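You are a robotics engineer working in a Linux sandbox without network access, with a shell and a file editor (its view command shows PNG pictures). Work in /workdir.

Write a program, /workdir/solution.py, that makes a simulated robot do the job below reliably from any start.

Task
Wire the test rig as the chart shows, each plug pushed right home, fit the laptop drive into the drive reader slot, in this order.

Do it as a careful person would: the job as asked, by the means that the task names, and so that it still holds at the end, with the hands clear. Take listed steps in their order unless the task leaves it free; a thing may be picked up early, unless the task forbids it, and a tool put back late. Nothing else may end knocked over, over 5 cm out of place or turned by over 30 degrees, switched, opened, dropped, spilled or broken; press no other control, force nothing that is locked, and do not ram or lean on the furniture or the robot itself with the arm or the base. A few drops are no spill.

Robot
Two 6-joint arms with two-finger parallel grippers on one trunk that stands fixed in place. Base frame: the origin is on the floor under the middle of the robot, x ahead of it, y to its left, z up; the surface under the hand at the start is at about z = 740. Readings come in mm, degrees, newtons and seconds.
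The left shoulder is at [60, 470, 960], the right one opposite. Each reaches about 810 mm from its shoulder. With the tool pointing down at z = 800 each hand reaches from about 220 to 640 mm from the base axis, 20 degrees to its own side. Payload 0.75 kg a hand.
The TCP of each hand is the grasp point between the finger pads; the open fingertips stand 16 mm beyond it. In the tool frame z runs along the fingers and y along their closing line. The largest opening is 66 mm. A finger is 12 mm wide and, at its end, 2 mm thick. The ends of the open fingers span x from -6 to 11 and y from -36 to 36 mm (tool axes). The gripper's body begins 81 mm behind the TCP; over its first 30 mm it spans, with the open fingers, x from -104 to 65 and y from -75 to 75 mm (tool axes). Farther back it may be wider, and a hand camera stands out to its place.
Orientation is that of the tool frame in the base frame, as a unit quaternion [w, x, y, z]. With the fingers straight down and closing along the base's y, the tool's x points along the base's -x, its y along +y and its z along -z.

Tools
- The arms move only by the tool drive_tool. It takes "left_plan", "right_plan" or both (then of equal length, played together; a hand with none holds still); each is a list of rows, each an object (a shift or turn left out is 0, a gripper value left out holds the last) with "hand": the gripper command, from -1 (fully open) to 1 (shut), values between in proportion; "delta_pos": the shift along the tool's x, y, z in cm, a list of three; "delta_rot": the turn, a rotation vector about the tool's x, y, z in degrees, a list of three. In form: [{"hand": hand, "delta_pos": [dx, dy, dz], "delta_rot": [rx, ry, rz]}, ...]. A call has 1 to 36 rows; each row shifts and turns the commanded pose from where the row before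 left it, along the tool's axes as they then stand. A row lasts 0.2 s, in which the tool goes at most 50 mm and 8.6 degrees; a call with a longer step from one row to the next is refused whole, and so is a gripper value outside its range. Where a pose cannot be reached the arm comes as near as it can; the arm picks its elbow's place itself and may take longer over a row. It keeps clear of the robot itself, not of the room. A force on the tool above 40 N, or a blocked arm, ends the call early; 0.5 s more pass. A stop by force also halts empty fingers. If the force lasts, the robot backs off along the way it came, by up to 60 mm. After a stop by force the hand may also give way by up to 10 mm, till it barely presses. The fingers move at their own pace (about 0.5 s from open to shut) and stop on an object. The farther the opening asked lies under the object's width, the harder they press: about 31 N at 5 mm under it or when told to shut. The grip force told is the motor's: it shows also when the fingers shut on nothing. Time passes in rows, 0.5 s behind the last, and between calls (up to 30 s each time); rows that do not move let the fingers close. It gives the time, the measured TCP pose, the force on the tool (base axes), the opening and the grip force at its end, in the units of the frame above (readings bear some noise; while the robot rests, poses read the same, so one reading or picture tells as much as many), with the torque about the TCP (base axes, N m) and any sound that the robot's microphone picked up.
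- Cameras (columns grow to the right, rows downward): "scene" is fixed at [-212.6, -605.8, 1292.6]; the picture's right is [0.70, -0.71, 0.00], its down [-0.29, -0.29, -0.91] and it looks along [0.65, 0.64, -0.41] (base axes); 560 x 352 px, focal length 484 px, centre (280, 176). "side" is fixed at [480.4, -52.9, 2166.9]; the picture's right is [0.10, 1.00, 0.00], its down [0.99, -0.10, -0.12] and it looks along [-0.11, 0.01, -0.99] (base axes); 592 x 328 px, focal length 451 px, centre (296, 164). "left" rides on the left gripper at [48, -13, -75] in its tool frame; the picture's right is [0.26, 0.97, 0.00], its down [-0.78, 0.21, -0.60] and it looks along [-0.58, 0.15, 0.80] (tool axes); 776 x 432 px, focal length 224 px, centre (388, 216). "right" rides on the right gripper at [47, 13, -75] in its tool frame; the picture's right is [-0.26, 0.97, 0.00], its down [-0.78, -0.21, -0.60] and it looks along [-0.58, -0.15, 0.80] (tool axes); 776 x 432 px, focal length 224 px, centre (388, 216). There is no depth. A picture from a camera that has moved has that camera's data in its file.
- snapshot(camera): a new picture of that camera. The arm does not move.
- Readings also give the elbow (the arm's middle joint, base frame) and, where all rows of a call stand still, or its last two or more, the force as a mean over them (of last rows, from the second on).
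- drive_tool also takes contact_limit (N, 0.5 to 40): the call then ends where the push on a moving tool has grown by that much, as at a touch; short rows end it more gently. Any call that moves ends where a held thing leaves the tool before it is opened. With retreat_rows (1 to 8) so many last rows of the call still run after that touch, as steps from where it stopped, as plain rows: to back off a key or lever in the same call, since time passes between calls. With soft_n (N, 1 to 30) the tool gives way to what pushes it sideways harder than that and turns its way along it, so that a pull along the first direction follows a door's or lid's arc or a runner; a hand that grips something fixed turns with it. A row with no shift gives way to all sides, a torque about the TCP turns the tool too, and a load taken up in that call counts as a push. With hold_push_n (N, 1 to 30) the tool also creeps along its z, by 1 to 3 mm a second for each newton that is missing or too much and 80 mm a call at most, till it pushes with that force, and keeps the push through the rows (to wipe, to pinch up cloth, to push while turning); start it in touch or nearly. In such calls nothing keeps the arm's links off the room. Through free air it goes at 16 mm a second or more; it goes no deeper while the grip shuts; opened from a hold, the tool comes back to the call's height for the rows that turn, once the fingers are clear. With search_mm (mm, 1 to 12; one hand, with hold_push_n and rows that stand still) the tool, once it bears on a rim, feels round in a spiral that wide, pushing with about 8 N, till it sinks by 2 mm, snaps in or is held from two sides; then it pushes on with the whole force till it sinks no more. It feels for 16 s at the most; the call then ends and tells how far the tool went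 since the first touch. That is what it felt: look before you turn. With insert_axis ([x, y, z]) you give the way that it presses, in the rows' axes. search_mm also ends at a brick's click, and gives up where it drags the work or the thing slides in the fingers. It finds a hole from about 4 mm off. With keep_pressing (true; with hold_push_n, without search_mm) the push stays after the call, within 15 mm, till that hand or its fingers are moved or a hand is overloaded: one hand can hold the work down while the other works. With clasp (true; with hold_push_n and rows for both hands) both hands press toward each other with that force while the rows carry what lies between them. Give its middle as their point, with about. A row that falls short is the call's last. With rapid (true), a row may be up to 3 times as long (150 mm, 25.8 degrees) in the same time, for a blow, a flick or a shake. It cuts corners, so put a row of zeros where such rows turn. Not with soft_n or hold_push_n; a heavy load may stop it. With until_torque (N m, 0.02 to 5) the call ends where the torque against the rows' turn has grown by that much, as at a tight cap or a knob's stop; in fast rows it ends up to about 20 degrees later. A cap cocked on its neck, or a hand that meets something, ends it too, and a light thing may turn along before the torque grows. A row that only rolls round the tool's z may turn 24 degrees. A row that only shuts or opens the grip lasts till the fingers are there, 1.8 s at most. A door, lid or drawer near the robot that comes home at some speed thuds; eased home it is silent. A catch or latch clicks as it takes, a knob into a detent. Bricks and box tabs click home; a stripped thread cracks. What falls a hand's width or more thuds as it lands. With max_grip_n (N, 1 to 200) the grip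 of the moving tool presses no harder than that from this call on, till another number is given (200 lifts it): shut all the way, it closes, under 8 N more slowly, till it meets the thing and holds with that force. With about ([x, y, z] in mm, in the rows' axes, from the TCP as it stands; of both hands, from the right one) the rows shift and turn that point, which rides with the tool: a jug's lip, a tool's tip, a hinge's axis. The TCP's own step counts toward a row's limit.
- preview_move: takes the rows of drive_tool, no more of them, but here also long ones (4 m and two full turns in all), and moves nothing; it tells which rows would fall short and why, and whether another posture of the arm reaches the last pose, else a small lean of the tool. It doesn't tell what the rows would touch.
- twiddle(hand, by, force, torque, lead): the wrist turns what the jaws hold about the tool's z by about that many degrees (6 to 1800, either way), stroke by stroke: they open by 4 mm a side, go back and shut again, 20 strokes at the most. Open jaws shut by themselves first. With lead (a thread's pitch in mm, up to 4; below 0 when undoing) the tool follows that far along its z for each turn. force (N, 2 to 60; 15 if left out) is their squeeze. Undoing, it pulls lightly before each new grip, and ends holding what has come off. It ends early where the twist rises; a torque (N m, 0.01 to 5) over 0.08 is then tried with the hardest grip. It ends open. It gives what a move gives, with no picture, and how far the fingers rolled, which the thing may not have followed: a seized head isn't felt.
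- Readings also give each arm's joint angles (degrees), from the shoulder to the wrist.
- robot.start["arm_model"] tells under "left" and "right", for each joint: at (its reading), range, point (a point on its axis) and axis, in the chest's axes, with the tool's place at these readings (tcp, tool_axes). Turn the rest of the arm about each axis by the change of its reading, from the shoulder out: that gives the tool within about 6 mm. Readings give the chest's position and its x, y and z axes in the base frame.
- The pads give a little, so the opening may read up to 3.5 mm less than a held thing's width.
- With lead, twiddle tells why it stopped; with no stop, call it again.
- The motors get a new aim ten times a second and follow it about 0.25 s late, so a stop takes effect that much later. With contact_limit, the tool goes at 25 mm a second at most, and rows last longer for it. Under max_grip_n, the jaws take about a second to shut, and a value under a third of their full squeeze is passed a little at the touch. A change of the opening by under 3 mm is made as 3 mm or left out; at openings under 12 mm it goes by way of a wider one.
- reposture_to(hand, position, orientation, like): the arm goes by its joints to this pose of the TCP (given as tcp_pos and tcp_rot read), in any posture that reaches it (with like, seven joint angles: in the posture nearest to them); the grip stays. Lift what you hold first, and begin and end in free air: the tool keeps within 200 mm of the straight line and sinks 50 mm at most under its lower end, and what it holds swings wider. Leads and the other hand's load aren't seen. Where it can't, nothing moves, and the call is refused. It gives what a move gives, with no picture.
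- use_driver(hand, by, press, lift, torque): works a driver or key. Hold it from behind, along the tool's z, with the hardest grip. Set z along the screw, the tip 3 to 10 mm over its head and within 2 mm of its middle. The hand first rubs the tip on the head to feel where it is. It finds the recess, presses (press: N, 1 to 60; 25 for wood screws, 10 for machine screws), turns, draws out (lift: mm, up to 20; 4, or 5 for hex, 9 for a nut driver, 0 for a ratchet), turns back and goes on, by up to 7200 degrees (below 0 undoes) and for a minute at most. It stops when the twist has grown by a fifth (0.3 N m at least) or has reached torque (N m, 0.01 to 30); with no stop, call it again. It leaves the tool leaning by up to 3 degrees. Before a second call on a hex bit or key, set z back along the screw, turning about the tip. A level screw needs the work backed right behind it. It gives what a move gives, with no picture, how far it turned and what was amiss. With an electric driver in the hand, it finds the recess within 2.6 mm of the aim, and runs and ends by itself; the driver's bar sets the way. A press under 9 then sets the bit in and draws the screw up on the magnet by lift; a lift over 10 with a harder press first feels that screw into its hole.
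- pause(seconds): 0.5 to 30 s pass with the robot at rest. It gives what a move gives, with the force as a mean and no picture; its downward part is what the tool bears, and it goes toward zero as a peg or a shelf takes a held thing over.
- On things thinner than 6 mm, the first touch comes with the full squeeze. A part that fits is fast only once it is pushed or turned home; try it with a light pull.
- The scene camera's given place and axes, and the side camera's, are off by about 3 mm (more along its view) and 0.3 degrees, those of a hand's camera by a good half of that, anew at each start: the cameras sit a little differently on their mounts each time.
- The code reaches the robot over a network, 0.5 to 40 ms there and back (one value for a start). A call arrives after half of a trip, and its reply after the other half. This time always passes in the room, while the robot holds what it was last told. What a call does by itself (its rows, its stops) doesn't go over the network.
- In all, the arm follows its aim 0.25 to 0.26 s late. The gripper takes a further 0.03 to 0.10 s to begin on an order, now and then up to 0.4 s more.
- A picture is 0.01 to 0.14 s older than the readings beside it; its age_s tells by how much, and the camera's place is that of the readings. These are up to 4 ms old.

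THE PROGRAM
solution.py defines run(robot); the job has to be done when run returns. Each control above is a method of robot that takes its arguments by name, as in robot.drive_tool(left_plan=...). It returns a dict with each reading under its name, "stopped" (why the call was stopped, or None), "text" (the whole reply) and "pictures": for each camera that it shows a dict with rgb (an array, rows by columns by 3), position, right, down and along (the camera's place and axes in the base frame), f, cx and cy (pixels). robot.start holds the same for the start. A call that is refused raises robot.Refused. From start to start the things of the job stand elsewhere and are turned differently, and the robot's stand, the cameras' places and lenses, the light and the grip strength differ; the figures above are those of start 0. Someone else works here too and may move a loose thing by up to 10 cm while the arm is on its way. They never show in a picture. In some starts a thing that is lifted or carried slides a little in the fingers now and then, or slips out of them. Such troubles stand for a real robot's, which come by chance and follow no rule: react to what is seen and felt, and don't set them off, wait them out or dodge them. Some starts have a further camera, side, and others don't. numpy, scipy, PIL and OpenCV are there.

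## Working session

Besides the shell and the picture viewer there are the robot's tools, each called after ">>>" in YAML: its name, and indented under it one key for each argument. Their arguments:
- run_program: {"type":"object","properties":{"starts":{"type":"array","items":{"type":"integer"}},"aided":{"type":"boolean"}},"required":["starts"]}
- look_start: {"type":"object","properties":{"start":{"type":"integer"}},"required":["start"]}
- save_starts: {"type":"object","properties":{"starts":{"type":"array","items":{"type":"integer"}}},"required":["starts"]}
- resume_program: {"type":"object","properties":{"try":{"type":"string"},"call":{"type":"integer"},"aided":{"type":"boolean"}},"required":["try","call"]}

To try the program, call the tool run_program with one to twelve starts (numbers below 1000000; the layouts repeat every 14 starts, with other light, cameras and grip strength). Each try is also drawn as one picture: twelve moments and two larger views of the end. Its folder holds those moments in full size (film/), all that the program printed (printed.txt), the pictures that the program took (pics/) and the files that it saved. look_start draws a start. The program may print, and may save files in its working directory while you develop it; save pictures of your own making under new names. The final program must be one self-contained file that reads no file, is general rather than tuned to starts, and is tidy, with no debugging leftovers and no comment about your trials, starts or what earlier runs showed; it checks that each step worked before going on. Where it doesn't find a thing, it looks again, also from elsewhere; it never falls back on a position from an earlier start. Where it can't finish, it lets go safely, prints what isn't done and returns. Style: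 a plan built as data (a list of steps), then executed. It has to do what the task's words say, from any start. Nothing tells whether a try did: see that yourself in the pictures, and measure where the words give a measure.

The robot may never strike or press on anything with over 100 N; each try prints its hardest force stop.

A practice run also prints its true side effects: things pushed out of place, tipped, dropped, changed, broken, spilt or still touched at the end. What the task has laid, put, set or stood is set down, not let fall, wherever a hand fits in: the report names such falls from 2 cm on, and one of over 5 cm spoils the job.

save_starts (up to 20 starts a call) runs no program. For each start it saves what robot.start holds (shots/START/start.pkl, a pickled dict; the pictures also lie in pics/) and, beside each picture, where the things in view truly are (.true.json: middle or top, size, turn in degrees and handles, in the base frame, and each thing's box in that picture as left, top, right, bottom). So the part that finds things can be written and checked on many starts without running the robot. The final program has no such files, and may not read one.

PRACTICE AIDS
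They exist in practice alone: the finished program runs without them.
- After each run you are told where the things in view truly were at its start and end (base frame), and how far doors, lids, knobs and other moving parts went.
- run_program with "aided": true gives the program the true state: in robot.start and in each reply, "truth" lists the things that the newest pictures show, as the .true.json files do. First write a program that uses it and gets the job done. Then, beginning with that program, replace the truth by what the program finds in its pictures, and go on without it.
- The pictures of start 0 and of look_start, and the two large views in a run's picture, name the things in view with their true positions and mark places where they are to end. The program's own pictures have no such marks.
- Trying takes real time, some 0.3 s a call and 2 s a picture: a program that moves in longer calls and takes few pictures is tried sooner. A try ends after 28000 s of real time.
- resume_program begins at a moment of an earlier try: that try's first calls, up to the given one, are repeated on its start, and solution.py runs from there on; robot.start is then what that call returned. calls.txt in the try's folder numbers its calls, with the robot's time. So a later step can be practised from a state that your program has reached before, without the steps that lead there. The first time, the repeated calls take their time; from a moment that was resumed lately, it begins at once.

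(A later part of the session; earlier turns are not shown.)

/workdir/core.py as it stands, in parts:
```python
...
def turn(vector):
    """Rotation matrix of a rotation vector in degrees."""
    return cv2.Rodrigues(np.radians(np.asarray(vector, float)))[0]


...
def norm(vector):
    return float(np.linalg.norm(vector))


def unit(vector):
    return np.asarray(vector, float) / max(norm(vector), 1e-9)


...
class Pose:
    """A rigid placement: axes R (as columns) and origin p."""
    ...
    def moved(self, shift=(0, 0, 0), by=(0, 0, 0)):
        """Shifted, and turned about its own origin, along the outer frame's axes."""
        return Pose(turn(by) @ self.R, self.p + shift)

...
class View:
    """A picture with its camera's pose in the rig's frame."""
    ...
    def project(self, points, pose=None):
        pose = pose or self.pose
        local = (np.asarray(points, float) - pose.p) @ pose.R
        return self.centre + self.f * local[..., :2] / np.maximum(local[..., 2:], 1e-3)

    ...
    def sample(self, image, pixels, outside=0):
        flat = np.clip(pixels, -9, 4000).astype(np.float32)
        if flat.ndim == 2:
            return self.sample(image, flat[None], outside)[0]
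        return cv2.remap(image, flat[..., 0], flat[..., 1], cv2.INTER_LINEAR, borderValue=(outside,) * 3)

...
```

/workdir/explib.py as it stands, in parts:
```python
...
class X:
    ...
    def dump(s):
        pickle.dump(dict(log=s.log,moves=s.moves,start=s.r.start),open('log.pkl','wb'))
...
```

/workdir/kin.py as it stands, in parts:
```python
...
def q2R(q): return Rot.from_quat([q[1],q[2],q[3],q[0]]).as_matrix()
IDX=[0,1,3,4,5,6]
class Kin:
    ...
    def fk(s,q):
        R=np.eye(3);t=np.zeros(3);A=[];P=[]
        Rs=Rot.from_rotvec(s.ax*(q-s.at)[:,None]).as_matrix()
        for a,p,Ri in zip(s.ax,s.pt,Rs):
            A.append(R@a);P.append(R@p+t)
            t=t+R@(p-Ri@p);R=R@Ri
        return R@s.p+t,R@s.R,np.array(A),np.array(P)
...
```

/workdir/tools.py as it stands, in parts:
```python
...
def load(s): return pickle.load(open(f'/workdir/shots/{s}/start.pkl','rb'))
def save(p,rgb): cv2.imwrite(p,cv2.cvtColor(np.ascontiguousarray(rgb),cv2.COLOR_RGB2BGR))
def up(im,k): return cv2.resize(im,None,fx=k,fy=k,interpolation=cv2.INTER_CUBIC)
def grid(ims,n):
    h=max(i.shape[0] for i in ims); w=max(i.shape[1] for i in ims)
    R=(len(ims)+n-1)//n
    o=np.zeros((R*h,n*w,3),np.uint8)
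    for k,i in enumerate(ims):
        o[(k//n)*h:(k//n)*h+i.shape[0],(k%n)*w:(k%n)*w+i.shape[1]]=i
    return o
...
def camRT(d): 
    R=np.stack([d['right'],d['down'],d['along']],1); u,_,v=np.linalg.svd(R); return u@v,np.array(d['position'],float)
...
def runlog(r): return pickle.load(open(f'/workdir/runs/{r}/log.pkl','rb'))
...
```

```bash
cd /workdir; cat tools.py; echo -----; cat kin.py; echo -----; cat explib.py; echo ----; cat build.py; ls runs
```

```text
import pickle, json, numpy as np, cv2
def load(s): return pickle.load(open(f'/workdir/shots/{s}/start.pkl','rb'))
def save(p,rgb): cv2.imwrite(p,cv2.cvtColor(np.ascontiguousarray(rgb),cv2.COLOR_RGB2BGR))
def up(im,k): return cv2.resize(im,None,fx=k,fy=k,interpolation=cv2.INTER_CUBIC)
def grid(ims,n):
    h=max(i.shape[0] for i in ims); w=max(i.shape[1] for i in ims)
    R=(len(ims)+n-1)//n
    o=np.zeros((R*h,n*w,3),np.uint8)
    for k,i in enumerate(ims):
        o[(k//n)*h:(k//n)*h+i.shape[0],(k%n)*w:(k%n)*w+i.shape[1]]=i
    return o
from scipy.spatial.transform import Rotation as Rot
def camRT(d): 
    R=np.stack([d['right'],d['down'],d['along']],1); u,_,v=np.linalg.svd(R); return u@v,np.array(d['position'],float)
def proj(P,R,t,d):
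    q=(np.asarray(P,float)-t)@R
    return np.stack([d['cx']-.5+d['f']*q[...,0]/q[...,2],d['cy']-.5+d['f']*q[...,1]/q[...,2]],-1),q[...,2]
def rect(d,R,t,X,y0,y1,z0,z1,res):
    ys=np.arange(y0,y1,-res); zs=np.arange(z1,z0,-res)
    Y,Z=np.meshgrid(ys,zs); uv,dep=proj(np.stack([np.full_like(Y,X),Y,Z],-1),R,t,d)
    uv[dep<5]=-100
    return cv2.remap(d['rgb'],uv[...,0].astype('f'),uv[...,1].astype('f'),cv2.INTER_CUBIC)
def runlog(r): return pickle.load(open(f'/workdir/runs/{r}/log.pkl','rb'))
def scatter(panels,W=400,H=260,n=4):
    ims=[]
    for title,series in panels:
        im=np.full((H,W,3),255,'u1'); X=np.concatenate([s[0] for s in series]);Y=np.concatenate([s[1] for s in series])
        x0,x1,y0,y1=X.min(),X.max()+1e-9,Y.min(),Y.max()+1e-9
        fx=lambda x:int(10+(x-x0)/(x1-x0)*(W-20)); fy=lambda y:int(H-10-(y-y0)/(y1-y0)*(H-40))
        cv2.line(im,(fx(0),25),(fx(0),H),(200,200,200));cv2.line(im,(0,fy(0)),(W,fy(0)),(200,200,200))
        for k,(xs,ys) in enumerate(series):
            for a,b in zip(xs,ys): cv2.circle(im,(fx(a),fy(b)),2,[(255,0,0),(0,150,0),(0,0,255),(200,150,0),(200,0,200),(0,180,200)][k%6],-1)
        cv2.putText(im,f'{title} x[{x0:.2f},{x1:.2f}] y[{y0:.2f},{y1:.2f}]',(3,14),0,.42,(0,0,0)); cv2.rectangle(im,(0,0),(W-1,H-1),(0,0,0)); ims.append(im)
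    return grid(ims,n)
-----
from tools import *
def q2R(q): return Rot.from_quat([q[1],q[2],q[3],q[0]]).as_matrix()
IDX=[0,1,3,4,5,6]
class Kin:
    def __init__(s,start,h):
        m=start['arm_model'][h]; c=np.array(start['chest position'])
        s.at=np.radians(np.array(m['at'])[IDX]); s.pt=np.array(m['point'])[IDX]+c; s.ax=np.array(m['axis'])[IDX]; s.ax/=np.linalg.norm(s.ax,axis=1)[:,None]
        s.p=np.array(m['tcp'])+c; s.R=Rot.from_matrix(np.array(m['tool_axes']).T).as_matrix()
    def fk(s,q):
        R=np.eye(3);t=np.zeros(3);A=[];P=[]
        Rs=Rot.from_rotvec(s.ax*(q-s.at)[:,None]).as_matrix()
        for a,p,Ri in zip(s.ax,s.pt,Rs):
            A.append(R@a);P.append(R@p+t)
            t=t+R@(p-Ri@p);R=R@Ri
        return R@s.p+t,R@s.R,np.array(A),np.array(P)
    def jac(s,q):
        p,R,A,P=s.fk(q); return np.vstack([np.cross(A,p-P).T,A.T])
    def ik(s,p,R,q):
        for _ in range(12):
            p0,R0,A,P=s.fk(q); J=np.vstack([np.cross(A,p0-P).T,A.T*200])
            e=np.r_[p-p0,200*Rot.from_matrix(R@R0.T).as_rotvec()]
            q=q+np.linalg.solve(J.T@J+1*np.eye(6),J.T@e)
        return q
-----
import numpy as np, pickle, time, cv2
from scipy.spatial.transform import Rotation as Rot
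def q2R(q): return Rot.from_quat([q[1],q[2],q[3],q[0]]).as_matrix()
DOWN=np.diag([-1.,1,-1])
def ori(tilt=0,yaw=0,roll=0):
    return Rot.from_euler('xyz',[roll,0,yaw],degrees=True).as_matrix()@Rot.from_euler('y',-tilt,degrees=True).as_matrix()@DOWN
class X:
    def __init__(s,robot):
        s.r=robot; st=robot.start; s.last=st; s.log=[]; s.moves=[]
        s.cmd={h:(np.array(st[h+'_tcp_pos']),q2R(st[h+'_tcp_rot'])) for h in ('left','right')}
        s.hand={'left':-1,'right':-1}
    def move(s,h,p,R=None,hand=None,step=40,hold=0,quiet=False,**kw):
        p0,R0=s.cmd[h]; p=np.array(p,float)
        if R is None: R=R0
        if hand is not None: s.hand[h]=hand
        rv=Rot.from_matrix(R0.T@R).as_rotvec()
        n=int(max(1,np.ceil(np.linalg.norm(p-p0)/step),np.ceil(np.degrees(np.linalg.norm(rv))/8)))
        rows=[];Rc=R0
        for i in range(n):
            rows.append({'hand':s.hand[h],'delta_pos':[float(v) for v in Rc.T@(p-p0)/n/10],'delta_rot':[float(v) for v in np.degrees(rv)/n]})
            Rc=Rc@Rot.from_rotvec(rv/n).as_matrix()
        rows+=[{'hand':s.hand[h]}]*hold
        r=s.r.drive_tool(**{h+'_plan':rows},**kw); s.last=r
        s.cmd[h]=(p,R)
        s.moves.append(dict(h=h,p=p,R=R,r={k:v for k,v in r.items() if k not in('pictures',)}))
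        if not quiet or r['stopped']: print(h,'cmd',p.round(1),'got',r[h+'_tcp_pos'],'rot err',np.degrees(Rot.from_matrix(q2R(r[h+'_tcp_rot'])@R.T).as_rotvec()).round(2),'F',r[h+'_contact_force'],'open',r[h+'_opening'],r['stopped'],'t',r['t'])
        return r
    def snap(s,c,tag=None):
        r=s.r.snapshot(camera=c)
        d=dict(r['pictures'][c]); d.update(cam=c,tag=tag,truth=r.get('truth'),read={k:v for k,v in s.last.items() if k not in('pictures','truth','text')},cmd=dict(s.cmd))
        s.log.append(d); return d
    def dump(s):
        pickle.dump(dict(log=s.log,moves=s.moves,start=s.r.start),open('log.pkl','wb'))
def things(r,name): return [t for t in r['truth'] if t['name']==name]
----
import glob,sys
s=''.join(open(f).read() for f in sorted(glob.glob('/workdir/src/[a-y]_*.py'))).replace('@INK@',open('/workdir/src/ink.txt').read())
open('/workdir/core.py','w').write(s)
if len(sys.argv)>1: open('/workdir/solution.py','w').write((s+''.join(open(f).read() for f in sys.argv[1:])).rstrip()+'\n')
002_start0
003_start0
003_start2
003_start5
004_start1
004_start3
004_start4
004_start6
004_start7
004_start8
005_start10
005_start4
```

View /workdir/start0/pics/000_scene.png

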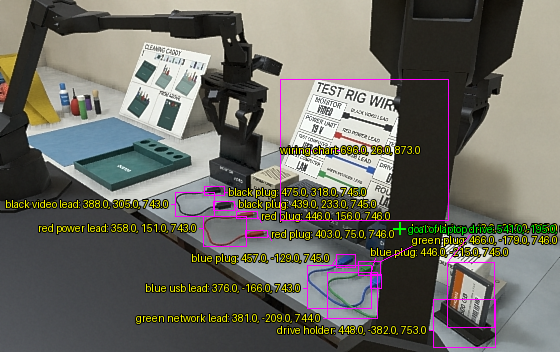

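```bash
cd /workdir; cat > tmp/v1.py <<'E'
import sys; sys.path.insert(0,'/workdir')
from tools import *
L=runlog('005_start4')
print([(d['tag'],d['cam'],d['read'][d['cam']+'_opening']) for d in L['log']])
f=[d for d in L['log'] if d['tag']=='finger']
save('tmp/f.png',grid([d['rgb'] for d in f if d['cam']=='left'][:6],2))
print(L['start']['arm_model']['left'])
print(L['start']['truth'])
E
python tmp/v1.py
```

```text
[('finger', 'left', 66.1), ('finger', 'left', 50.0), ('finger', 'left', 35.0), ('finger', 'left', 22.0), ('finger', 'left', 16.1), ('finger', 'left', 11.9), ('finger', 'left', 8.0), ('id', 'left', 65.8), ('id', 'left', 65.8), ('id', 'left', 65.8), ('id', 'left', 65.8), ('id', 'left', 65.8), ('id', 'left', 65.8), ('id', 'left', 65.8), ('id', 'left', 65.8), ('id', 'left', 65.8), ('id', 'left', 65.8), ('id', 'left', 65.8), ('id', 'left', 65.8), ('id', 'left', 65.8), ('id', 'left', 65.8), ('id', 'left', 65.8), ('id', 'left', 65.8), ('id', 'left', 65.8), ('id', 'left', 65.8), ('finger', 'right', 66.1), ('finger', 'right', 50.0), ('finger', 'right', 35.0), ('finger', 'right', 22.0), ('finger', 'right', 16.1), ('finger', 'right', 11.9), ('finger', 'right', 8.0), ('id', 'right', 66.1), ('id', 'right', 66.1), ('id', 'right', 66.1), ('id', 'right', 66.1), ('id', 'right', 66.1), ('id', 'right', 66.1), ('id', 'right', 66.1), ('id', 'right', 66.1), ('id', 'right', 66.1), ('id', 'right', 66.1), ('id', 'right', 66.1), ('id', 'right', 66.1), ('id', 'right', 66.1), ('id', 'right', 66.1), ('id', 'right', 66.1), ('id', 'right', 66.1), ('id', 'right', 66.1), ('id', 'right', 66.1)]
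{'at': [53.19, 23.28, 0.0, 69.99, 0.07, 87.52, 53.1], 'range': [[-175.0, 175.0], [-104.0, 70.0], [0.0, 0.0], [2.0, 178.0], [-175.0, 175.0], [-105.0, 126.0], [-175.0, 175.0]], 'point': [[60.0, 470.0, -48.0], [60.0, 470.0, 0.0], [60.0, 470.0, 0.0], [163.8, 331.3, 252.0], [283.5, 171.4, 240.6], [343.3, 91.5, 234.9], [342.3, 92.6, 130.2]], 'axis': [[0.0, 0.0, -1.0], [0.8006, 0.5992, 0.0], [0.0, 0.0, 0.0], [0.8006, 0.5992, 0.0], [-0.5982, 0.7993, 0.0571], [0.8006, 0.5992, -0.0013], [0.0094, -0.0104, 0.9999]], 'slides': [False, False, False, False, False, False, False], 'tcp': [341.5, 93.5, 35.2], 'tool_axes': [[-1.0, 0.0006, 0.0086], [0.0007, 0.9999, 0.0104], [-0.0086, 0.0104, -0.9999]]}Traceback (most recent call last):
  File "/workdir/tmp/v1.py", line 8, in <module>
    print(L['start']['truth'])
          ~~~~~~~~~~^^^^^^^^^
KeyError: 'truth'
```

View /workdir/tmp/f.png

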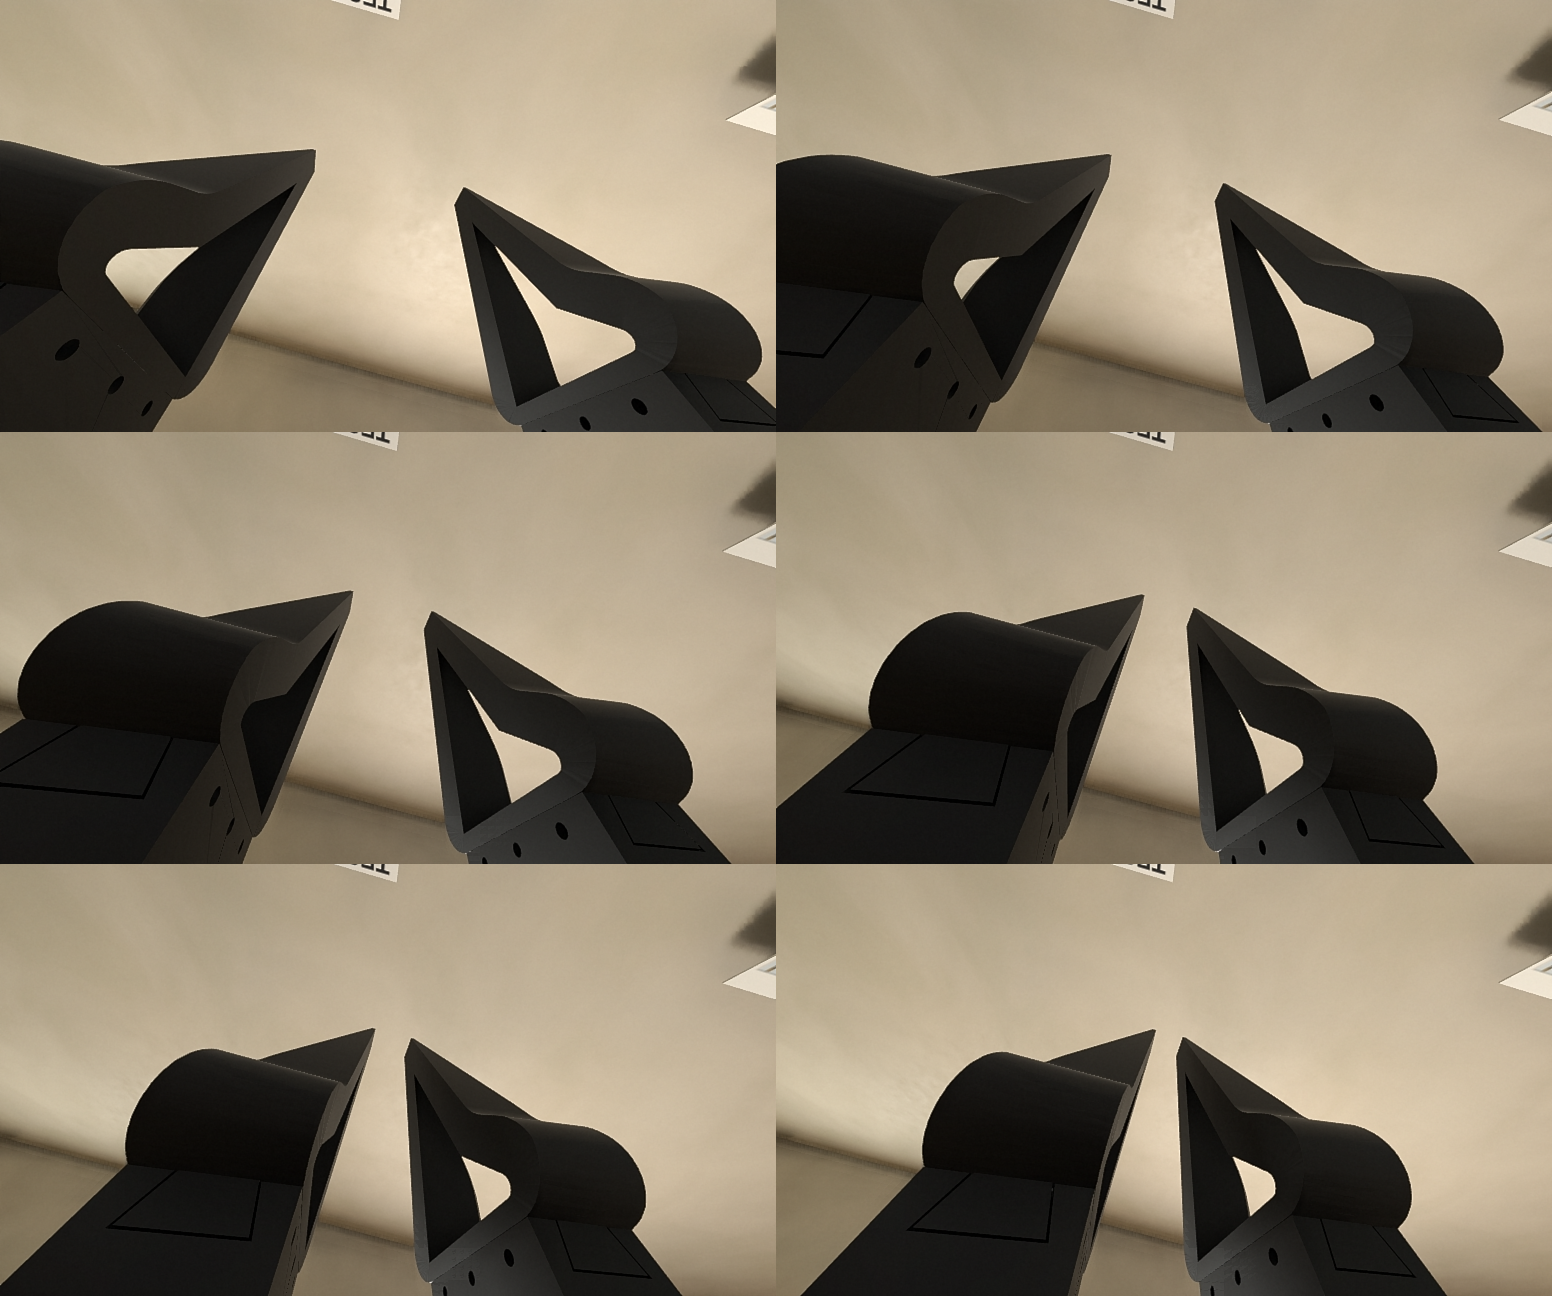

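```bash
cd /workdir; cat shots/0/pics/*left*.true.json 2>/dev/null | head -c 3000; ls shots/0 shots/0/pics; cat solution.py | head -60
```

```text
{"time_s": 0.0, "things": [{"name": "black video lead", "centre": [388.0, 305.0, 743.0], "corners": [[352.0, 263.0, 742.0], [417.0, 242.0, 745.0], [453.0, 327.0, 745.0], [397.0, 363.0, 742.0]], "top_z": 746.0, "box": [473, 126, 546, 194]}, {"name": "black plug", "centre": [475.0, 318.0, 745.0], "size": [20.0, 11.0, 51.0], "yaw": -113.0, "tilt": 90, "foot_top_z": [740.0, 751.0]}, {"name": "black plug", "centre": [439.0, 233.0, 745.0], "size": [20.0, 11.0, 51.0], "yaw": -113.0, "tilt": 90, "foot_top_z": [740.0, 751.0], "box": [446, 165, 474, 191]}, {"name": "red power lead", "centre": [358.0, 151.0, 743.0], "corners": [[316.0, 111.0, 742.0], [383.0, 85.0, 746.0], [426.0, 167.0, 746.0], [367.0, 207.0, 742.0]], "top_z": 746.0, "box": [380, 65, 467, 161]}, {"name": "red plug", "centre": [446.0, 156.0, 746.0], "size": [12.0, 12.0, 50.0], "yaw": -118.0, "tilt": 90, "foot_top_z": [740.0, 752.0], "box": [403, 159, 427, 183]}, {"name": "red plug", "centre": [403.0, 75.0, 746.0], "size": [12.0, 12.0, 50.0], "yaw": -118.0, "tilt": 90, "foot_top_z": [740.0, 752.0], "box": [357, 117, 382, 146]}, {"name": "blue usb lead", "centre": [376.0, -166.0, 743.0], "corners": [[349.0, -214.0, 742.0], [423.0, -214.0, 745.0], [434.0, -127.0, 745.0], [368.0, -108.0, 742.0]], "top_z": 745.0, "box": [93, 6, 228, 118]}, {"name": "blue plug", "centre": [457.0, -129.0, 745.0], "size": [16.0, 10.0, 49.0], "yaw": -94.0, "tilt": 90, "foot_top_z": [740.0, 750.0], "box": [204, 117, 222, 133]}, {"name": "blue plug", "centre": [446.0, -215.0, 745.0], "size": [16.0, 10.0, 49.0], "yaw": -94.0, "tilt": 90, "foot_top_z": [740.0, 750.0], "box": [122, 89, 149, 131]}, {"name":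 "green network lead", "centre": [381.0, -209.0, 744.0], "corners": [[356.0, -264.0, 744.0], [424.0, -264.0, 746.0], [443.0, -174.0, 746.0], [374.0, -151.0, 743.0]], "top_z": 746.0, "box": [38, 0, 189, 116]}, {"name": "green plug", "centre": [466.0, -179.0, 746.0], "size": [15.0, 13.0, 51.0], "yaw": -100.0, "tilt": 90, "foot_top_z": [740.0, 753.0], "box": [162, 115, 183, 132]}, {"name": "green plug", "centre": [447.0, -269.0, 746.0], "size": [15.0, 13.0, 51.0], "yaw": -100.0, "tilt": 90, "foot_top_z": [740.0, 753.0], "box": [67, 77, 99, 123]}, {"name": "laptop drive", "centre": [448.0, -382.0, 795.0], "size": [70.0, 7.0, 100.0], "yaw": -103.0, "tilt": 0, "foot_top_z": [745.0, 845.0]}, {"name": "drive reader slot", "top": [541.0, -195.0, 811.0], "size": [73.0, 10.0], "yaw": -90.0}, {"name": "drive holder", "centre": [448.0, -382.0, 753.0], "size": [90.0, 48.0, 27.0], "yaw": -103.0, "tilt": 0, "foot_top_z": [740.0, 767.0], "box": [0, 67, 30, 112]}, {"name": "wiring chart", "centre": [696.0, 26.0, 873.0], "size": [420.0, 178.0, 265.0], "yaw": -94.0, "tilt": 0, "foot_top_z": [740.0, 1005.0], "box": [123, 242, 426, 432]}]}shots/0:
pics
start.pkl

shots/0/pics:
000_left.json
000_left.png
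000_left.true.json
000_right.json
000_right.png
000_right.true.json
000_scene.json
000_scene.png
000_scene.true.json
000_side.json
000_side.png
000_side.true.json
import numpy as np, pickle, time, cv2
from scipy.spatial.transform import Rotation as Rot
def q2R(q): return Rot.from_quat([q[1],q[2],q[3],q[0]]).as_matrix()
DOWN=np.diag([-1.,1,-1])
def ori(tilt=0,yaw=0,roll=0):
    return Rot.from_euler('xyz',[roll,0,yaw],degrees=True).as_matrix()@Rot.from_euler('y',-tilt,degrees=True).as_matrix()@DOWN
class X:
    def __init__(s,robot):
        s.r=robot; st=robot.start; s.last=st; s.log=[]; s.moves=[]
        s.cmd={h:(np.array(st[h+'_tcp_pos']),q2R(st[h+'_tcp_rot'])) for h in ('left','right')}
        s.hand={'left':-1,'right':-1}
    def move(s,h,p,R=None,hand=None,step=40,hold=0,quiet=False,**kw):
        p0,R0=s.cmd[h]; p=np.array(p,float)
        if R is None: R=R0
        if hand is not None: s.hand[h]=hand
        rv=Rot.from_matrix(R0.T@R).as_rotvec()
        n=int(max(1,np.ceil(np.linalg.norm(p-p0)/step),np.ceil(np.degrees(np.linalg.norm(rv))/8)))
        rows=[];Rc=R0
        for i in range(n):
            rows.append({'hand':s.hand[h],'delta_pos':[float(v) for v in Rc.T@(p-p0)/n/10],'delta_rot':[float(v) for v in np.degrees(rv)/n]})
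            Rc=Rc@Rot.from_rotvec(rv/n).as_matrix()
        rows+=[{'hand':s.hand[h]}]*hold
        r=s.r.drive_tool(**{h+'_plan':rows},**kw); s.last=r
        s.cmd[h]=(p,R)
        s.moves.append(dict(h=h,p=p,R=R,r={k:v for k,v in r.items() if k not in('pictures',)}))
        if not quiet or r['stopped']: print(h,'cmd',p.round(1),'got',r[h+'_tcp_pos'],'rot err',np.degrees(Rot.from_matrix(q2R(r[h+'_tcp_rot'])@R.T).as_rotvec()).round(2),'F',r[h+'_contact_force'],'open',r[h+'_opening'],r['stopped'],'t',r['t'])
        return r
    def snap(s,c,tag=None):
        r=s.r.snapshot(camera=c)
        d=dict(r['pictures'][c]); d.update(cam=c,tag=tag,truth=r.get('truth'),read={k:v for k,v in s.last.items() if k not in('pictures','truth','text')},cmd=dict(s.cmd))
        s.log.append(d); return d
    def dump(s):
        pickle.dump(dict(log=s.log,moves=s.moves,start=s.r.start),open('log.pkl','wb'))
def things(r,name): return [t for t in r['truth'] if t['name']==name]
IDX=[0,1,3,4,5,6]
class Kin:
    def __init__(s,start,h):
        m=start['arm_model'][h]; c=np.array(start['chest position'])
        s.at=np.radians(np.array(m['at'])[IDX]); s.pt=np.array(m['point'])[IDX]+c; s.ax=np.array(m['axis'])[IDX]; s.ax/=np.linalg.norm(s.ax,axis=1)[:,None]
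        s.p=np.array(m['tcp'])+c; s.R=Rot.from_matrix(np.array(m['tool_axes']).T).as_matrix()
    def fk(s,q):
        R=np.eye(3);t=np.zeros(3);A=[];P=[]
        Rs=Rot.from_rotvec(s.ax*(q-s.at)[:,None]).as_matrix()
        for a,p,Ri in zip(s.ax,s.pt,Rs):
            A.append(R@a);P.append(R@p+t)
            t=t+R@(p-Ri@p);R=R@Ri
        return R@s.p+t,R@s.R,np.array(A),np.array(P)
def run(robot):
    x=X(robot); rng=np.random.default_rng(1)
    q=dict(quiet=True,hold=2)
    for h,sg in (('left',1),('right',-1)):
        K=Kin(robot.start,h)
        x.move(h,[400,sg*250,1080],ori(85),**q)
        for o in (66,50,35,22,16,12,8):
            x.move(h,[400,sg*250,1080],hand=1-o/33,quiet=True,hold=4); x.snap(h,'finger')
        x.move(h,[400,sg*250,900],ori(30),hand=-1,**q)
        for y in (250,100,20):
            r=x.move(h,[430,sg*y,830],ori(30),**q)
            q0=np.radians(np.array(r[h+'_joint angles'])[IDX]); d=np.zeros(6)
            for k in range(30):
```

```bash
cd /workdir; cat > tmp/v2.py <<'E'
import sys; sys.path.insert(0,'/workdir')
from kin import *
for run in ('005_start4','005_start10'):
  L=runlog(run)
  for h in ('left','right'):
    K=Kin(L['start'],h)
    E=[];M=[]
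    for d in L['log']:
        if d['cam']!=h: continue
        r=d['read']; q=np.radians(np.array(r[h+'_joint angles'])[IDX]); p,R,_,_=K.fk(q)
        Rr=q2R(r[h+'_tcp_rot']); pr=np.array(r[h+'_tcp_pos'])
        E.append(np.r_[p-pr,np.degrees(Rot.from_matrix(R@Rr.T).as_rotvec())])
        Rc,t=camRT(d); M.append(np.r_[Rr.T@(t-pr),np.degrees(Rot.from_matrix(Rr.T@Rc).as_rotvec())])
    print(run,h,'fk-read',np.mean(E,0).round(2),np.std(E,0).round(2)); print('  mount',np.mean(M,0).round(2),np.std(M,0).round(2), d['f'],d['cx'],d['cy'])
print({k:v for k,v in d.items() if k not in('rgb','cmd','truth')})
print(L['moves'][3]['r']['text'])
for s in range(14):
    S=load(s); o=[]
    for h in ('left','right'):
        d=S['pictures'][h]; Rr=q2R(S[h+'_tcp_rot']); pr=np.array(S[h+'_tcp_pos']); Rc,t=camRT(d)
        o+=[np.r_[Rr.T@(t-pr),np.degrees(Rot.from_matrix(Rr.T@Rc).as_rotvec())].round(1),round(d['f'],1),d['rgb'].shape[:2]]
    print(s,*o)
E
python tmp/v2.py
```

```text
005_start4 left fk-read [-0.05 -0.04  0.03 -0.02  0.01  0.02] [0.22 0.26 0.32 0.06 0.05 0.06]
  mount [ 47.65 -12.09 -76.09 -31.19 -24.01  72.46] [0.45 0.14 0.27 0.03 0.05 0.04] 223.5 388.0 216.0
005_start4 right fk-read [-0.14  0.05  0.03 -0.01 -0.04  0.02] [0.15 0.24 0.26 0.04 0.06 0.08]
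  mount [ 47.32  12.36 -75.45 -25.75 -33.4  100.83] [0.23 0.15 0.14 0.07 0.06 0.04] 223.5 388.0 216.0
005_start10 left fk-read [-0.03 -0.16  0.11  0.01  0.02  0.02] [0.24 0.31 0.26 0.07 0.06 0.06]
  mount [ 46.56 -13.39 -75.18 -31.11 -23.93  72.44] [0.2  0.26 0.18 0.05 0.06 0.04] 223.5 388.0 216.0
005_start10 right fk-read [ 0.06  0.1   0.1  -0.    0.   -0.  ] [0.19 0.31 0.2  0.06 0.06 0.07]
  mount [ 47.06  12.59 -75.31 -25.6  -33.37 100.79] [0.24 0.16 0.15 0.06 0.06 0.04] 223.5 388.0 216.0
{'position': array([353. , -22.4, 865.1]), 'right': array([0.2129, 0.9766, 0.0297]), 'down': array([ 0.3926, -0.1134,  0.9126]), 'along': array([ 0.8947, -0.1826, -0.4076]), 'f': 223.5, 'cx': 388.0, 'cy': 216.0, 'age_s': 0.039, 'cam': 'right', 'tag': 'id', 'read': {'stopped': None, 't': 295.4, 'left_tcp_pos': [349.7, 333.5, 999.4], 'left_tcp_rot': [0.259, -0.001, 0.966, -0.006], 'left_contact_force': [0.5, 0.5, -0.3], 'left_mean force': [0.17, -0.3, -0.32], 'left_torque': [-0.01, 0.0, 0.0], 'left_opening': 66.1, 'left_gripper_force': 0.1, 'left_joint angles': [35.3, -21.4, 0.0, 128.6, -21.7, 49.3, 46.2], 'left_elbow': [15.8, 501.0, 1261.0], 'right_tcp_pos': [430.6, -38.3, 823.5], 'right_tcp_rot': [0.249, -0.017, 0.967, -0.045], 'right_contact_force': [1.6, 4.5, -2.6], 'right_mean force': [2.3, 4.76, -1.4], 'right_torque': [-0.17, 0.06, -0.12], 'right_opening': 66.1, 'right_gripper_force': 0.1, 'right_joint angles': [58.5, 45.2, 0.0, 70.7, -32.8, 56.7, 73.0], 'right_elbow': [192.9, -252.9, 1128.8], "right joints allow a turn about the tool's z of": [100.0, -240.0], 'chest position': [-0.0, 0.0, 960.0], 'chest axes': [[1.0, 0.0, 0.0], [0.0, 1.0, 0.0], [0.0, 0.0, 1.0]]}}
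t: 8.1
left_tcp_pos: [398.8, 249.5, 1082.4]
left_tcp_rot: [0.675, -0.005, 0.738, -0.004]
left_contact_force: [0.0, -2.7, 1.1]
left_mean force: [-0.52, -2.23, 0.32]
left_torque: [0.0, -0.09, 0.19]
left_opening: 35.0
left_gripper_force: 0.0
left_joint angles: [57.6, -9.3, 0.0, 132.7, -104.5, 60.3, 126.5]
left_elbow: [66.2, 460.8, 1266.1]
right_tcp_pos: [418.4, -233.5, 996.0]
right_tcp_rot: [-0.005, 0.0, 1.0, -0.003]
right_contact_force: [-1.5, -0.5, -1.2]
right_mean force: [-1.38, -0.39, -0.69]
right_torque: [0.01, -0.09, -0.04]
right_opening: 66.1
right_gripper_force: 0.0
right_joint angles: [33.4, 14.9, 0.0, 82.6, 0.0, 83.3, 33.4]
right_elbow: [172.1, -395.8, 1234.9]
left joints allow a turn about the tool's z of: [300.0, -40.0]
chest position: [-0.0, 0.0, 960.0]
chest axes: [[1.0, 0.0, 0.0], [0.0, 1.0, 0.0], [0.0, 0.0, 1.0]]
0 [ 46.6 -12.9 -75.2 -31.2 -24.   72.4] 223.5 (432, 776) [ 46.8  12.6 -75.5 -25.7 -33.4 100.8] 223.5 (432, 776)
1 [ 47.6 -13.2 -75.8 -31.1 -23.9  72.4] 223.5 (432, 776) [ 47.1  12.3 -75.3 -25.6 -33.3 100.7] 223.5 (432, 776)
2 [ 47.8 -13.1 -75.8 -31.2 -24.   72.4] 223.5 (432, 776) [ 47.1  12.2 -75.4 -25.7 -33.3 100.8] 223.5 (432, 776)
3 [ 47.7 -13.1 -75.2 -31.3 -24.   72.4] 223.5 (432, 776) [ 47.2  12.1 -75.  -25.7 -33.4 100.8] 223.5 (432, 776)
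4 [ 48.3 -12.1 -75.7 -31.2 -24.   72.5] 223.5 (432, 776) [ 47.3  12.4 -75.4 -25.7 -33.4 100.8] 223.5 (432, 776)
5 [ 47.5 -11.6 -75.5 -31.1 -24.   72.5] 223.5 (432, 776) [ 47.6  12.5 -75.4 -25.8 -33.5 100.8] 223.5 (432, 776)
6 [ 47.9 -13.  -75.4 -31.1 -24.   72.6] 223.5 (432, 776) [ 47.   12.5 -75.3 -25.6 -33.4 100.9] 223.5 (432, 776)
7 [ 48.1 -12.  -75.6 -31.2 -23.9  72.4] 223.5 (432, 776) [ 47.5  12.  -75.4 -25.7 -33.3 100.7] 223.5 (432, 776)
8 [ 47.7 -12.8 -75.7 -31.2 -24.2  72.3] 223.5 (432, 776) [ 47.   12.3 -75.3 -25.6 -33.5 100.7] 223.5 (432, 776)
9 [ 47.5 -11.5 -75.5 -31.1 -24.1  72.4] 223.5 (432, 776) [ 47.3  12.7 -75.3 -25.8 -33.4 100.7] 223.5 (432, 776)
10 [ 46.8 -13.1 -75.6 -31.1 -24.1  72.5] 223.5 (432, 776) [ 46.9  12.6 -75.  -25.6 -33.4 100.8] 223.5 (432, 776)
11 [ 46.4 -11.9 -75.4 -31.2 -24.   72.4] 223.5 (432, 776) [ 47.1  12.8 -75.1 -25.6 -33.4 100.8] 223.5 (432, 776)
12 [ 46.5 -13.5 -75.5 -31.2 -24.   72.4] 223.5 (432, 776) [ 47.   12.5 -75.2 -25.7 -33.3 100.7] 223.5 (432, 776)
13 [ 46.9 -13.5 -75.7 -31.1 -24.   72.4] 223.5 (432, 776) [ 47.1  12.5 -75.3 -25.7 -33.5 100.7] 223.5 (432, 776)
```

```bash
cd /workdir; cat > tmp/v3.py <<'E'
import sys; sys.path.insert(0,'/workdir')
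from tools import *
L=runlog('005_start4')
f=[d for d in L['log'] if d['tag']=='finger' and d['cam']=='left']
g=lambda im:(255*(im/255.)**0.55).astype('u1')
save('tmp/f.png',grid([up(g(f[k]['rgb'][130:280,250:550]),5) for k in (0,4)],1))
E
python tmp/v3.py
```

```text
(no output)
```

View /workdir/tmp/f.png

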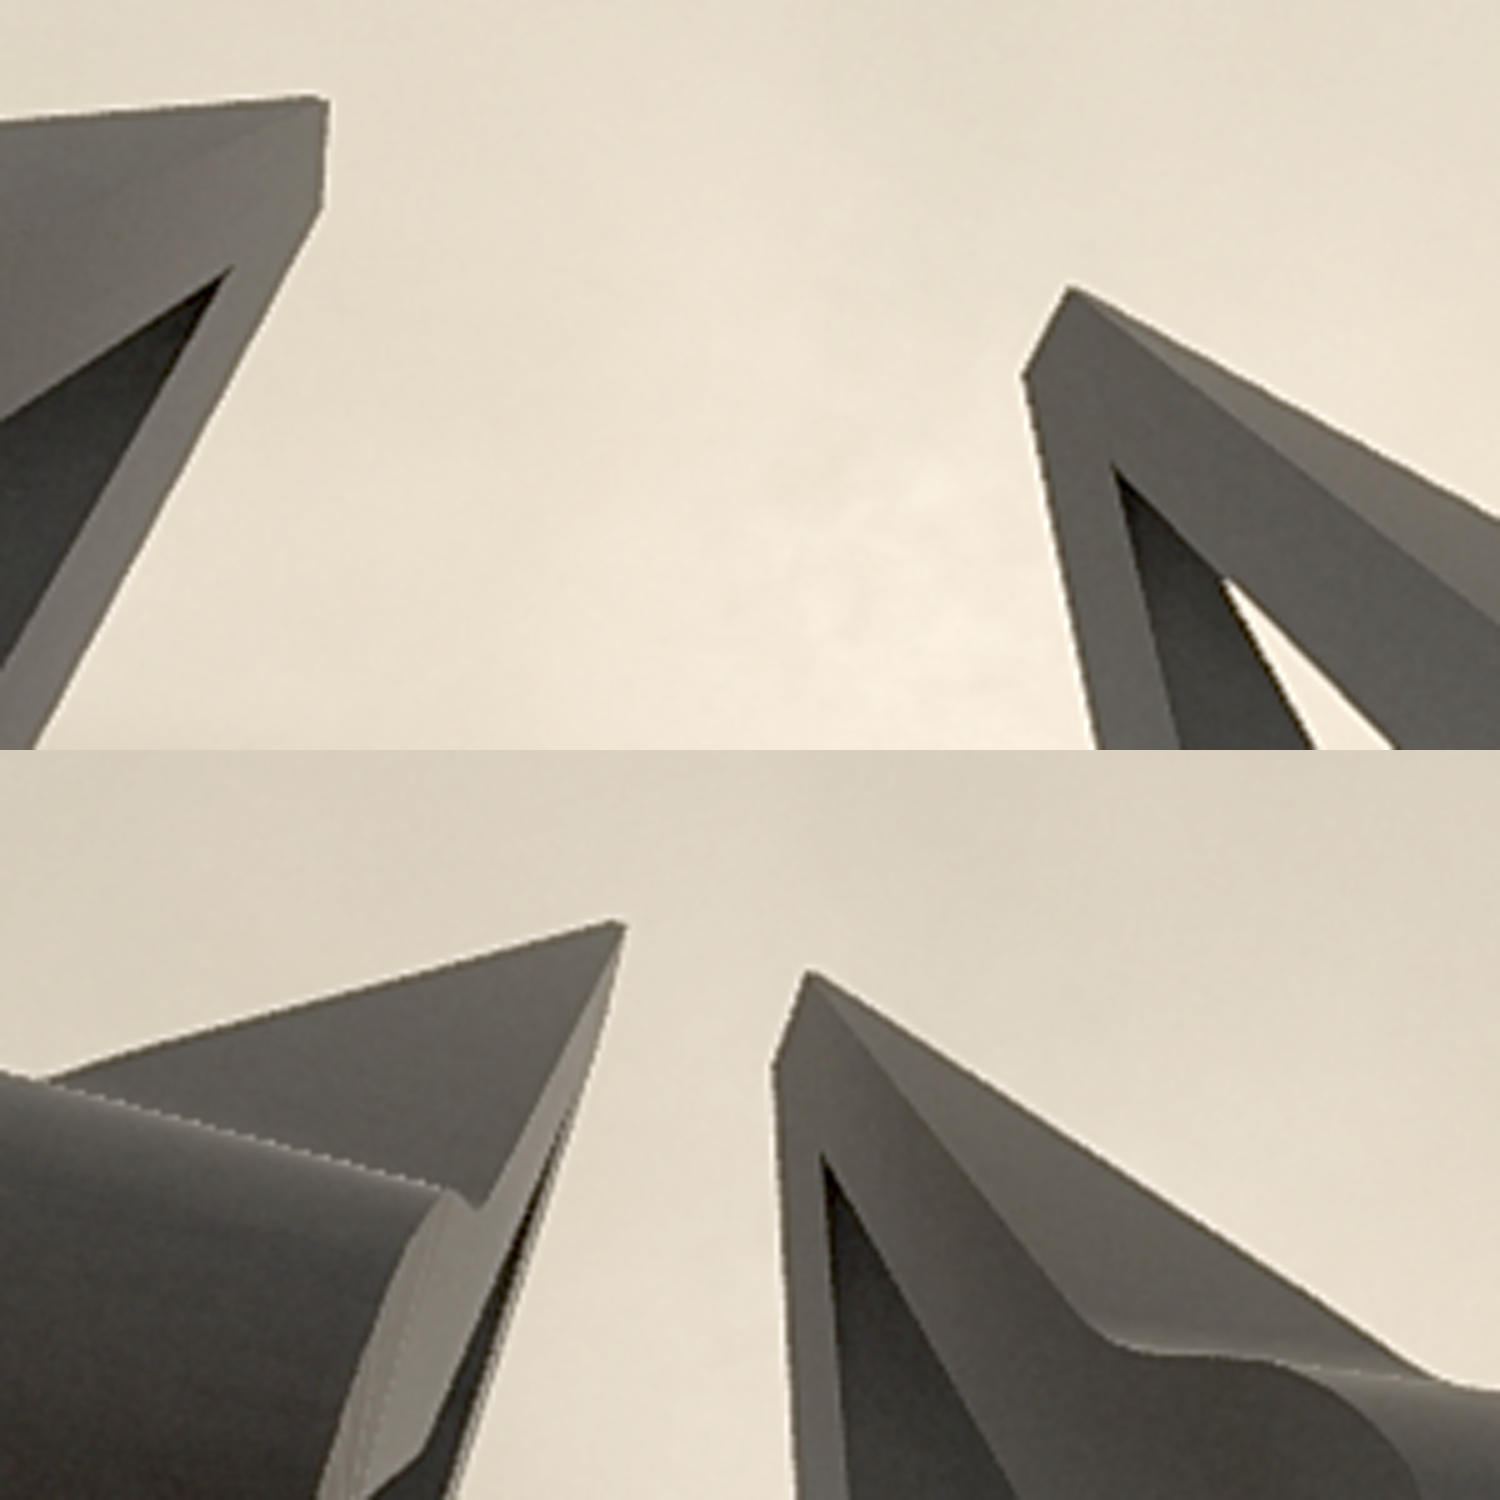

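```bash
cd /workdir; cat > fing1.py <<'E'
from tools import *
from core import *
from scipy.optimize import least_squares
MOUNT={'left':Pose(turn([-31.15,-24.0,72.43]),[47.3,-12.5,-75.4]),'right':Pose(turn([-25.67,-33.38,100.78]),[47.3,12.5,-75.4])}
# rough triangulation
d=[d for d in runlog('005_start4')['log'] if d['tag']=='finger' and d['cam']=='left']
v=View(d[0],MOUNT['left'])
def tri(obs):
    def f(X): return np.concatenate([v.project([X[0],s*(X[1]+o/2),X[2]])-np.array(px) for s,o,px in obs])
    r=least_squares(f,[0,5,-20.]); return r.x.round(1),r.fun.round(1)
print('A',tri([(-1,66.1,(315.4,150)),(1,66.1,(464,187)),(-1,16.1,(375,165)),(1,16.1,(411.5,174))]))
print('B',tri([(-1,66.1,(314,171)),(1,66.1,(454.5,205)),(1,16.1,(404.5,193))]))
print('C',tri([(-1,66.1,(203,388)),(1,66.1,(497,410)),(1,16.1,(415,408)),(-1,16.1,(298,410))]))
print('hole tip',tri([(-1,66.1,(296.5,183)),(1,66.1,(472,222)),(1,16.1,(414,210))]))
E
python build.py; python fing1.py
```

```text
A (array([ 8.7, -0.4, 11.5]), array([-1.5, -0.1, -0.1, -0.2,  0.1, -0. , -1.4, -0.4]))
B (array([-0.6, -0.7, 10.9]), array([-1.4,  0.5,  0.1, -0.6, -1.3, -0.5]))
C (array([-29.4,   7.3, -57.3]), array([ -6.4,   3.6,  -4.2,   4.7,  -1.5,   0.5,   3.7, -10.2]))
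hole tip (array([ 2.3,  1.3, -5.2]), array([-1.4,  0.1, -0. ,  0.2, -1.4, -0.9]))
```

```bash
cd /workdir; cat > fing2.py <<'E'
from tools import *
from core import *
from scipy.optimize import least_squares
MOUNT={'left':Pose(turn([-31.15,-24.0,72.43]),[47.3,-12.5,-75.4]),'right':Pose(turn([-25.67,-33.38,100.78]),[47.3,12.5,-75.4])}
pics=[];groups=[]
for run in ('005_start4','005_start10'):
    for h in ('left','right'):
        groups.append((run,h))
        for d in runlog(run)['log']:
            if d['tag']=='finger' and d['cam']==h: pics.append((View(d,MOUNT[h]),d['read'][h+'_opening'],len(groups)-1))
for s in range(14):
    if s in(4,10): continue
    S=load(s)
    for h in ('left','right'):
        groups.append((s,h)); pics.append((View(S['pictures'][h],MOUNT[h]),S[h+'_opening'],len(groups)-1))
# model: A, B, C (inner edge far end), A2 (ridge start), D (ridge far end)
def verts(m): return dict(A=np.array([m[0],m[2],m[3]]),B=np.array([m[1],m[2],m[3]]),C=np.array([m[4],m[5],-45.]),A2=np.array([m[0],m[2]+m[6],m[3]]),D=np.array([m[7],m[8],-10.]))
def pts(m,o):
    V=verts(m); P=[];T=[]
    for s in(-1,1):
        f=lambda X:np.array([X[0],s*(X[1]+o/2),X[2]])
        for a,b,ts in(('A','B',np.linspace(.25,.75,5)),('B','C',np.linspace(.08,1,14)),('A2','D',np.linspace(.15,1,10))):
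            for t in ts: P.append(f(V[a]+(V[b]-V[a])*t)); T.append(-s*unit(f(V[b])-f(V[a]))*(-1 if a=='A2' else 1))
    return np.array(P),np.array(T)
m=np.array([8.7,-.6,0,11.5,-24,5,1.5,14,12.]); off=np.zeros((len(groups),6))
def cam(g,o): return MOUNT[groups[g][1]].moved(o[:3],o[3:])
def measure(v,P,T,pose,reach):
    px=v.project(P,pose); al=v.project(P+.1*T,pose)-px; al/=np.linalg.norm(al,axis=1)[:,None]; n=al[:,::-1]*[1,-1]
    st=np.arange(-reach,reach+.01,.5); G=px[:,None]+st[None,:,None]*n[:,None]
    pr=sum(v.sample(v.grey,G+t*al[:,None]) for t in(-1,0,1))/3
    g=(pr[:,2:]-pr[:,:-2]); dark=pr[:,:-2]
    sc=g/(pr[:,2:]+pr[:,:-2]+20)
    k=np.clip(sc.argmax(1),2,g.shape[1]-3); i=np.arange(len(k))
    k=np.clip(k+np.stack([g[i,k+j] for j in(-1,0,1)],1).argmax(1)-1,1,g.shape[1]-2)
    a,b,c=g[i,k-1],g[i,k],g[i,k+1]; sub=np.clip((a-c)/(2*(a+c-2*b)-1e-6),-1,1)
    return px+(st[k+1]+.5*sub)[:,None]*n,n,(b>12)&(px[:,1]<425)
for it,reach in enumerate((20,14,8,4,3,3)):
    obs=[]
    for v,o,g in pics:
        P,T=pts(m,o); obs.append(measure(v,P,T,cam(g,off[g]),reach))
    def res(x):
        mm=x[:9]; of=x[9:].reshape(-1,6); r=[]
        cams=[cam(g,of[g]) for g in range(len(groups))]
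        for (v,o,g),(q,n,ok) in zip(pics,obs):
            P,T=pts(mm,o); r.append((((v.project(P,cams[g])-q)*n).sum(1)*ok)/0.3)
        return np.concatenate(r+[(of/[1.5,1.5,1.5,.2,.2,.2]).ravel()*.5])
    from scipy.sparse import lil_matrix
    N=58; Sp=lil_matrix((N*len(pics)+6*len(groups),9+6*len(groups)))
    for i,(v,o,g) in enumerate(pics): Sp[i*N:(i+1)*N,:9]=1; Sp[i*N:(i+1)*N,9+6*g:15+6*g]=1
    for j in range(6*len(groups)): Sp[N*len(pics)+j,9+j]=1
    r=least_squares(res,np.r_[m,off.ravel()],loss='cauchy',f_scale=max(1.5,reach/2),jac_sparsity=Sp,max_nfev=25,x_scale='jac')
    m=r.x[:9]; off=r.x[9:].reshape(-1,6); e=r.fun[:N*len(pics)]*.3
    print(m.round(2),np.median(np.abs(e[e!=0])).round(3),(np.abs(e)>1).mean().round(3))
for g,o in zip(groups,off): print(g,o.round(2))
print(off.mean(0).round(2),off.std(0).round(2))
pickle.dump((m,groups,off),open('tmp/fing.pkl','wb'))
E
python fing2.py
```

```text
[  8.59  -0.5   -0.22  13.8  -23.16   6.23   2.04  13.71  11.38] 0.375 0.212
[  8.55  -1.1   -0.11  14.37 -23.55   6.39   2.08  13.71  11.93] 0.222 0.138
[  8.49  -1.28  -0.08  14.49 -23.57   6.38   2.24  13.65  12.25] 0.171 0.086
[  8.47  -1.29  -0.07  14.57 -23.35   6.24   2.32  13.6   12.47] 0.14 0.057
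[  8.45  -1.31  -0.05  14.67 -23.15   6.14   2.31  13.57  12.61] 0.116 0.038
[  8.45  -1.31  -0.04  14.71 -23.08   6.1    2.32  13.55  12.72] 0.106 0.034
('005_start4', 'left') [ 0.69 -0.17  0.47  0.21  0.23 -0.03]
('005_start4', 'right') [-2.28 -0.    0.79 -0.01 -0.43 -0.03]
('005_start10', 'left') [ 0.2   0.42 -1.29 -0.14  0.02 -0.12]
('005_start10', 'right') [ 0.83 -0.5  -3.68 -0.02 -0.01  0.13]
(0, 'left') [-7.18  0.3   3.61 -0.39  0.87 -0.26]
(0, 'right') [ 1.71  1.77 -7.79 -0.1   0.09 -0.02]
(1, 'left') [ 0.01  0.12  0.37 -0.11  0.04 -0.33]
(1, 'right') [ 1.18  0.56 -2.01  0.2   0.3  -0.03]
(2, 'left') [ 1.64  0.   -2.04 -0.33  0.45 -0.51]
(2, 'right') [ 0.39  0.37  0.43  0.04  0.08 -0.06]
(3, 'left') [-0.74  1.57 -0.01 -0.55 -0.19 -0.53]
(3, 'right') [ 1.24  0.77 -4.25 -0.02  0.14  0.04]
(5, 'left') [-0.92  0.69  1.6  -0.2   0.02 -0.46]
(5, 'right') [-1.56 -0.34  2.76  0.04 -0.15  0.12]
(6, 'left') [ 0.52 -0.97 -3.59  0.06 -0.17 -0.01]
(6, 'right') [-1.74 -0.9   2.13  0.17 -0.15  0.49]
(7, 'left') [ 2.06 -1.57 -3.23  0.03  0.2   0.05]
(7, 'right') [-0.9   0.73  0.16 -0.23 -0.22 -0.06]
(8, 'left') [-1.34  0.39  2.7  -0.24 -0.12 -0.14]
(8, 'right') [0.44 0.   1.02 0.15 0.18 0.24]
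(9, 'left') [ 0.67  0.   -2.   -0.14  0.13 -0.4 ]
(9, 'right') [-2.01 -0.89  1.25  0.06 -0.43  0.54]
(11, 'left') [ 1.41 -1.14 -4.66 -0.26  0.13 -0.1 ]
(11, 'right') [-1.55 -0.67  0.79  0.13 -0.26  0.26]
(12, 'left') [ 0.17 -1.12 -2.68  0.   -0.16  0.05]
(12, 'right') [-0.55 -0.25 -0.2   0.2  -0.07  0.28]
(13, 'left') [ 0.26 -0.95 -2.44  0.01 -0.1  -0.  ]
(13, 'right') [ 0.48 -0.11 -2.95  0.09 -0.01  0.3 ]
[-0.25 -0.07 -0.88 -0.05  0.01 -0.02] [1.78 0.79 2.61 0.19 0.26 0.27]
```

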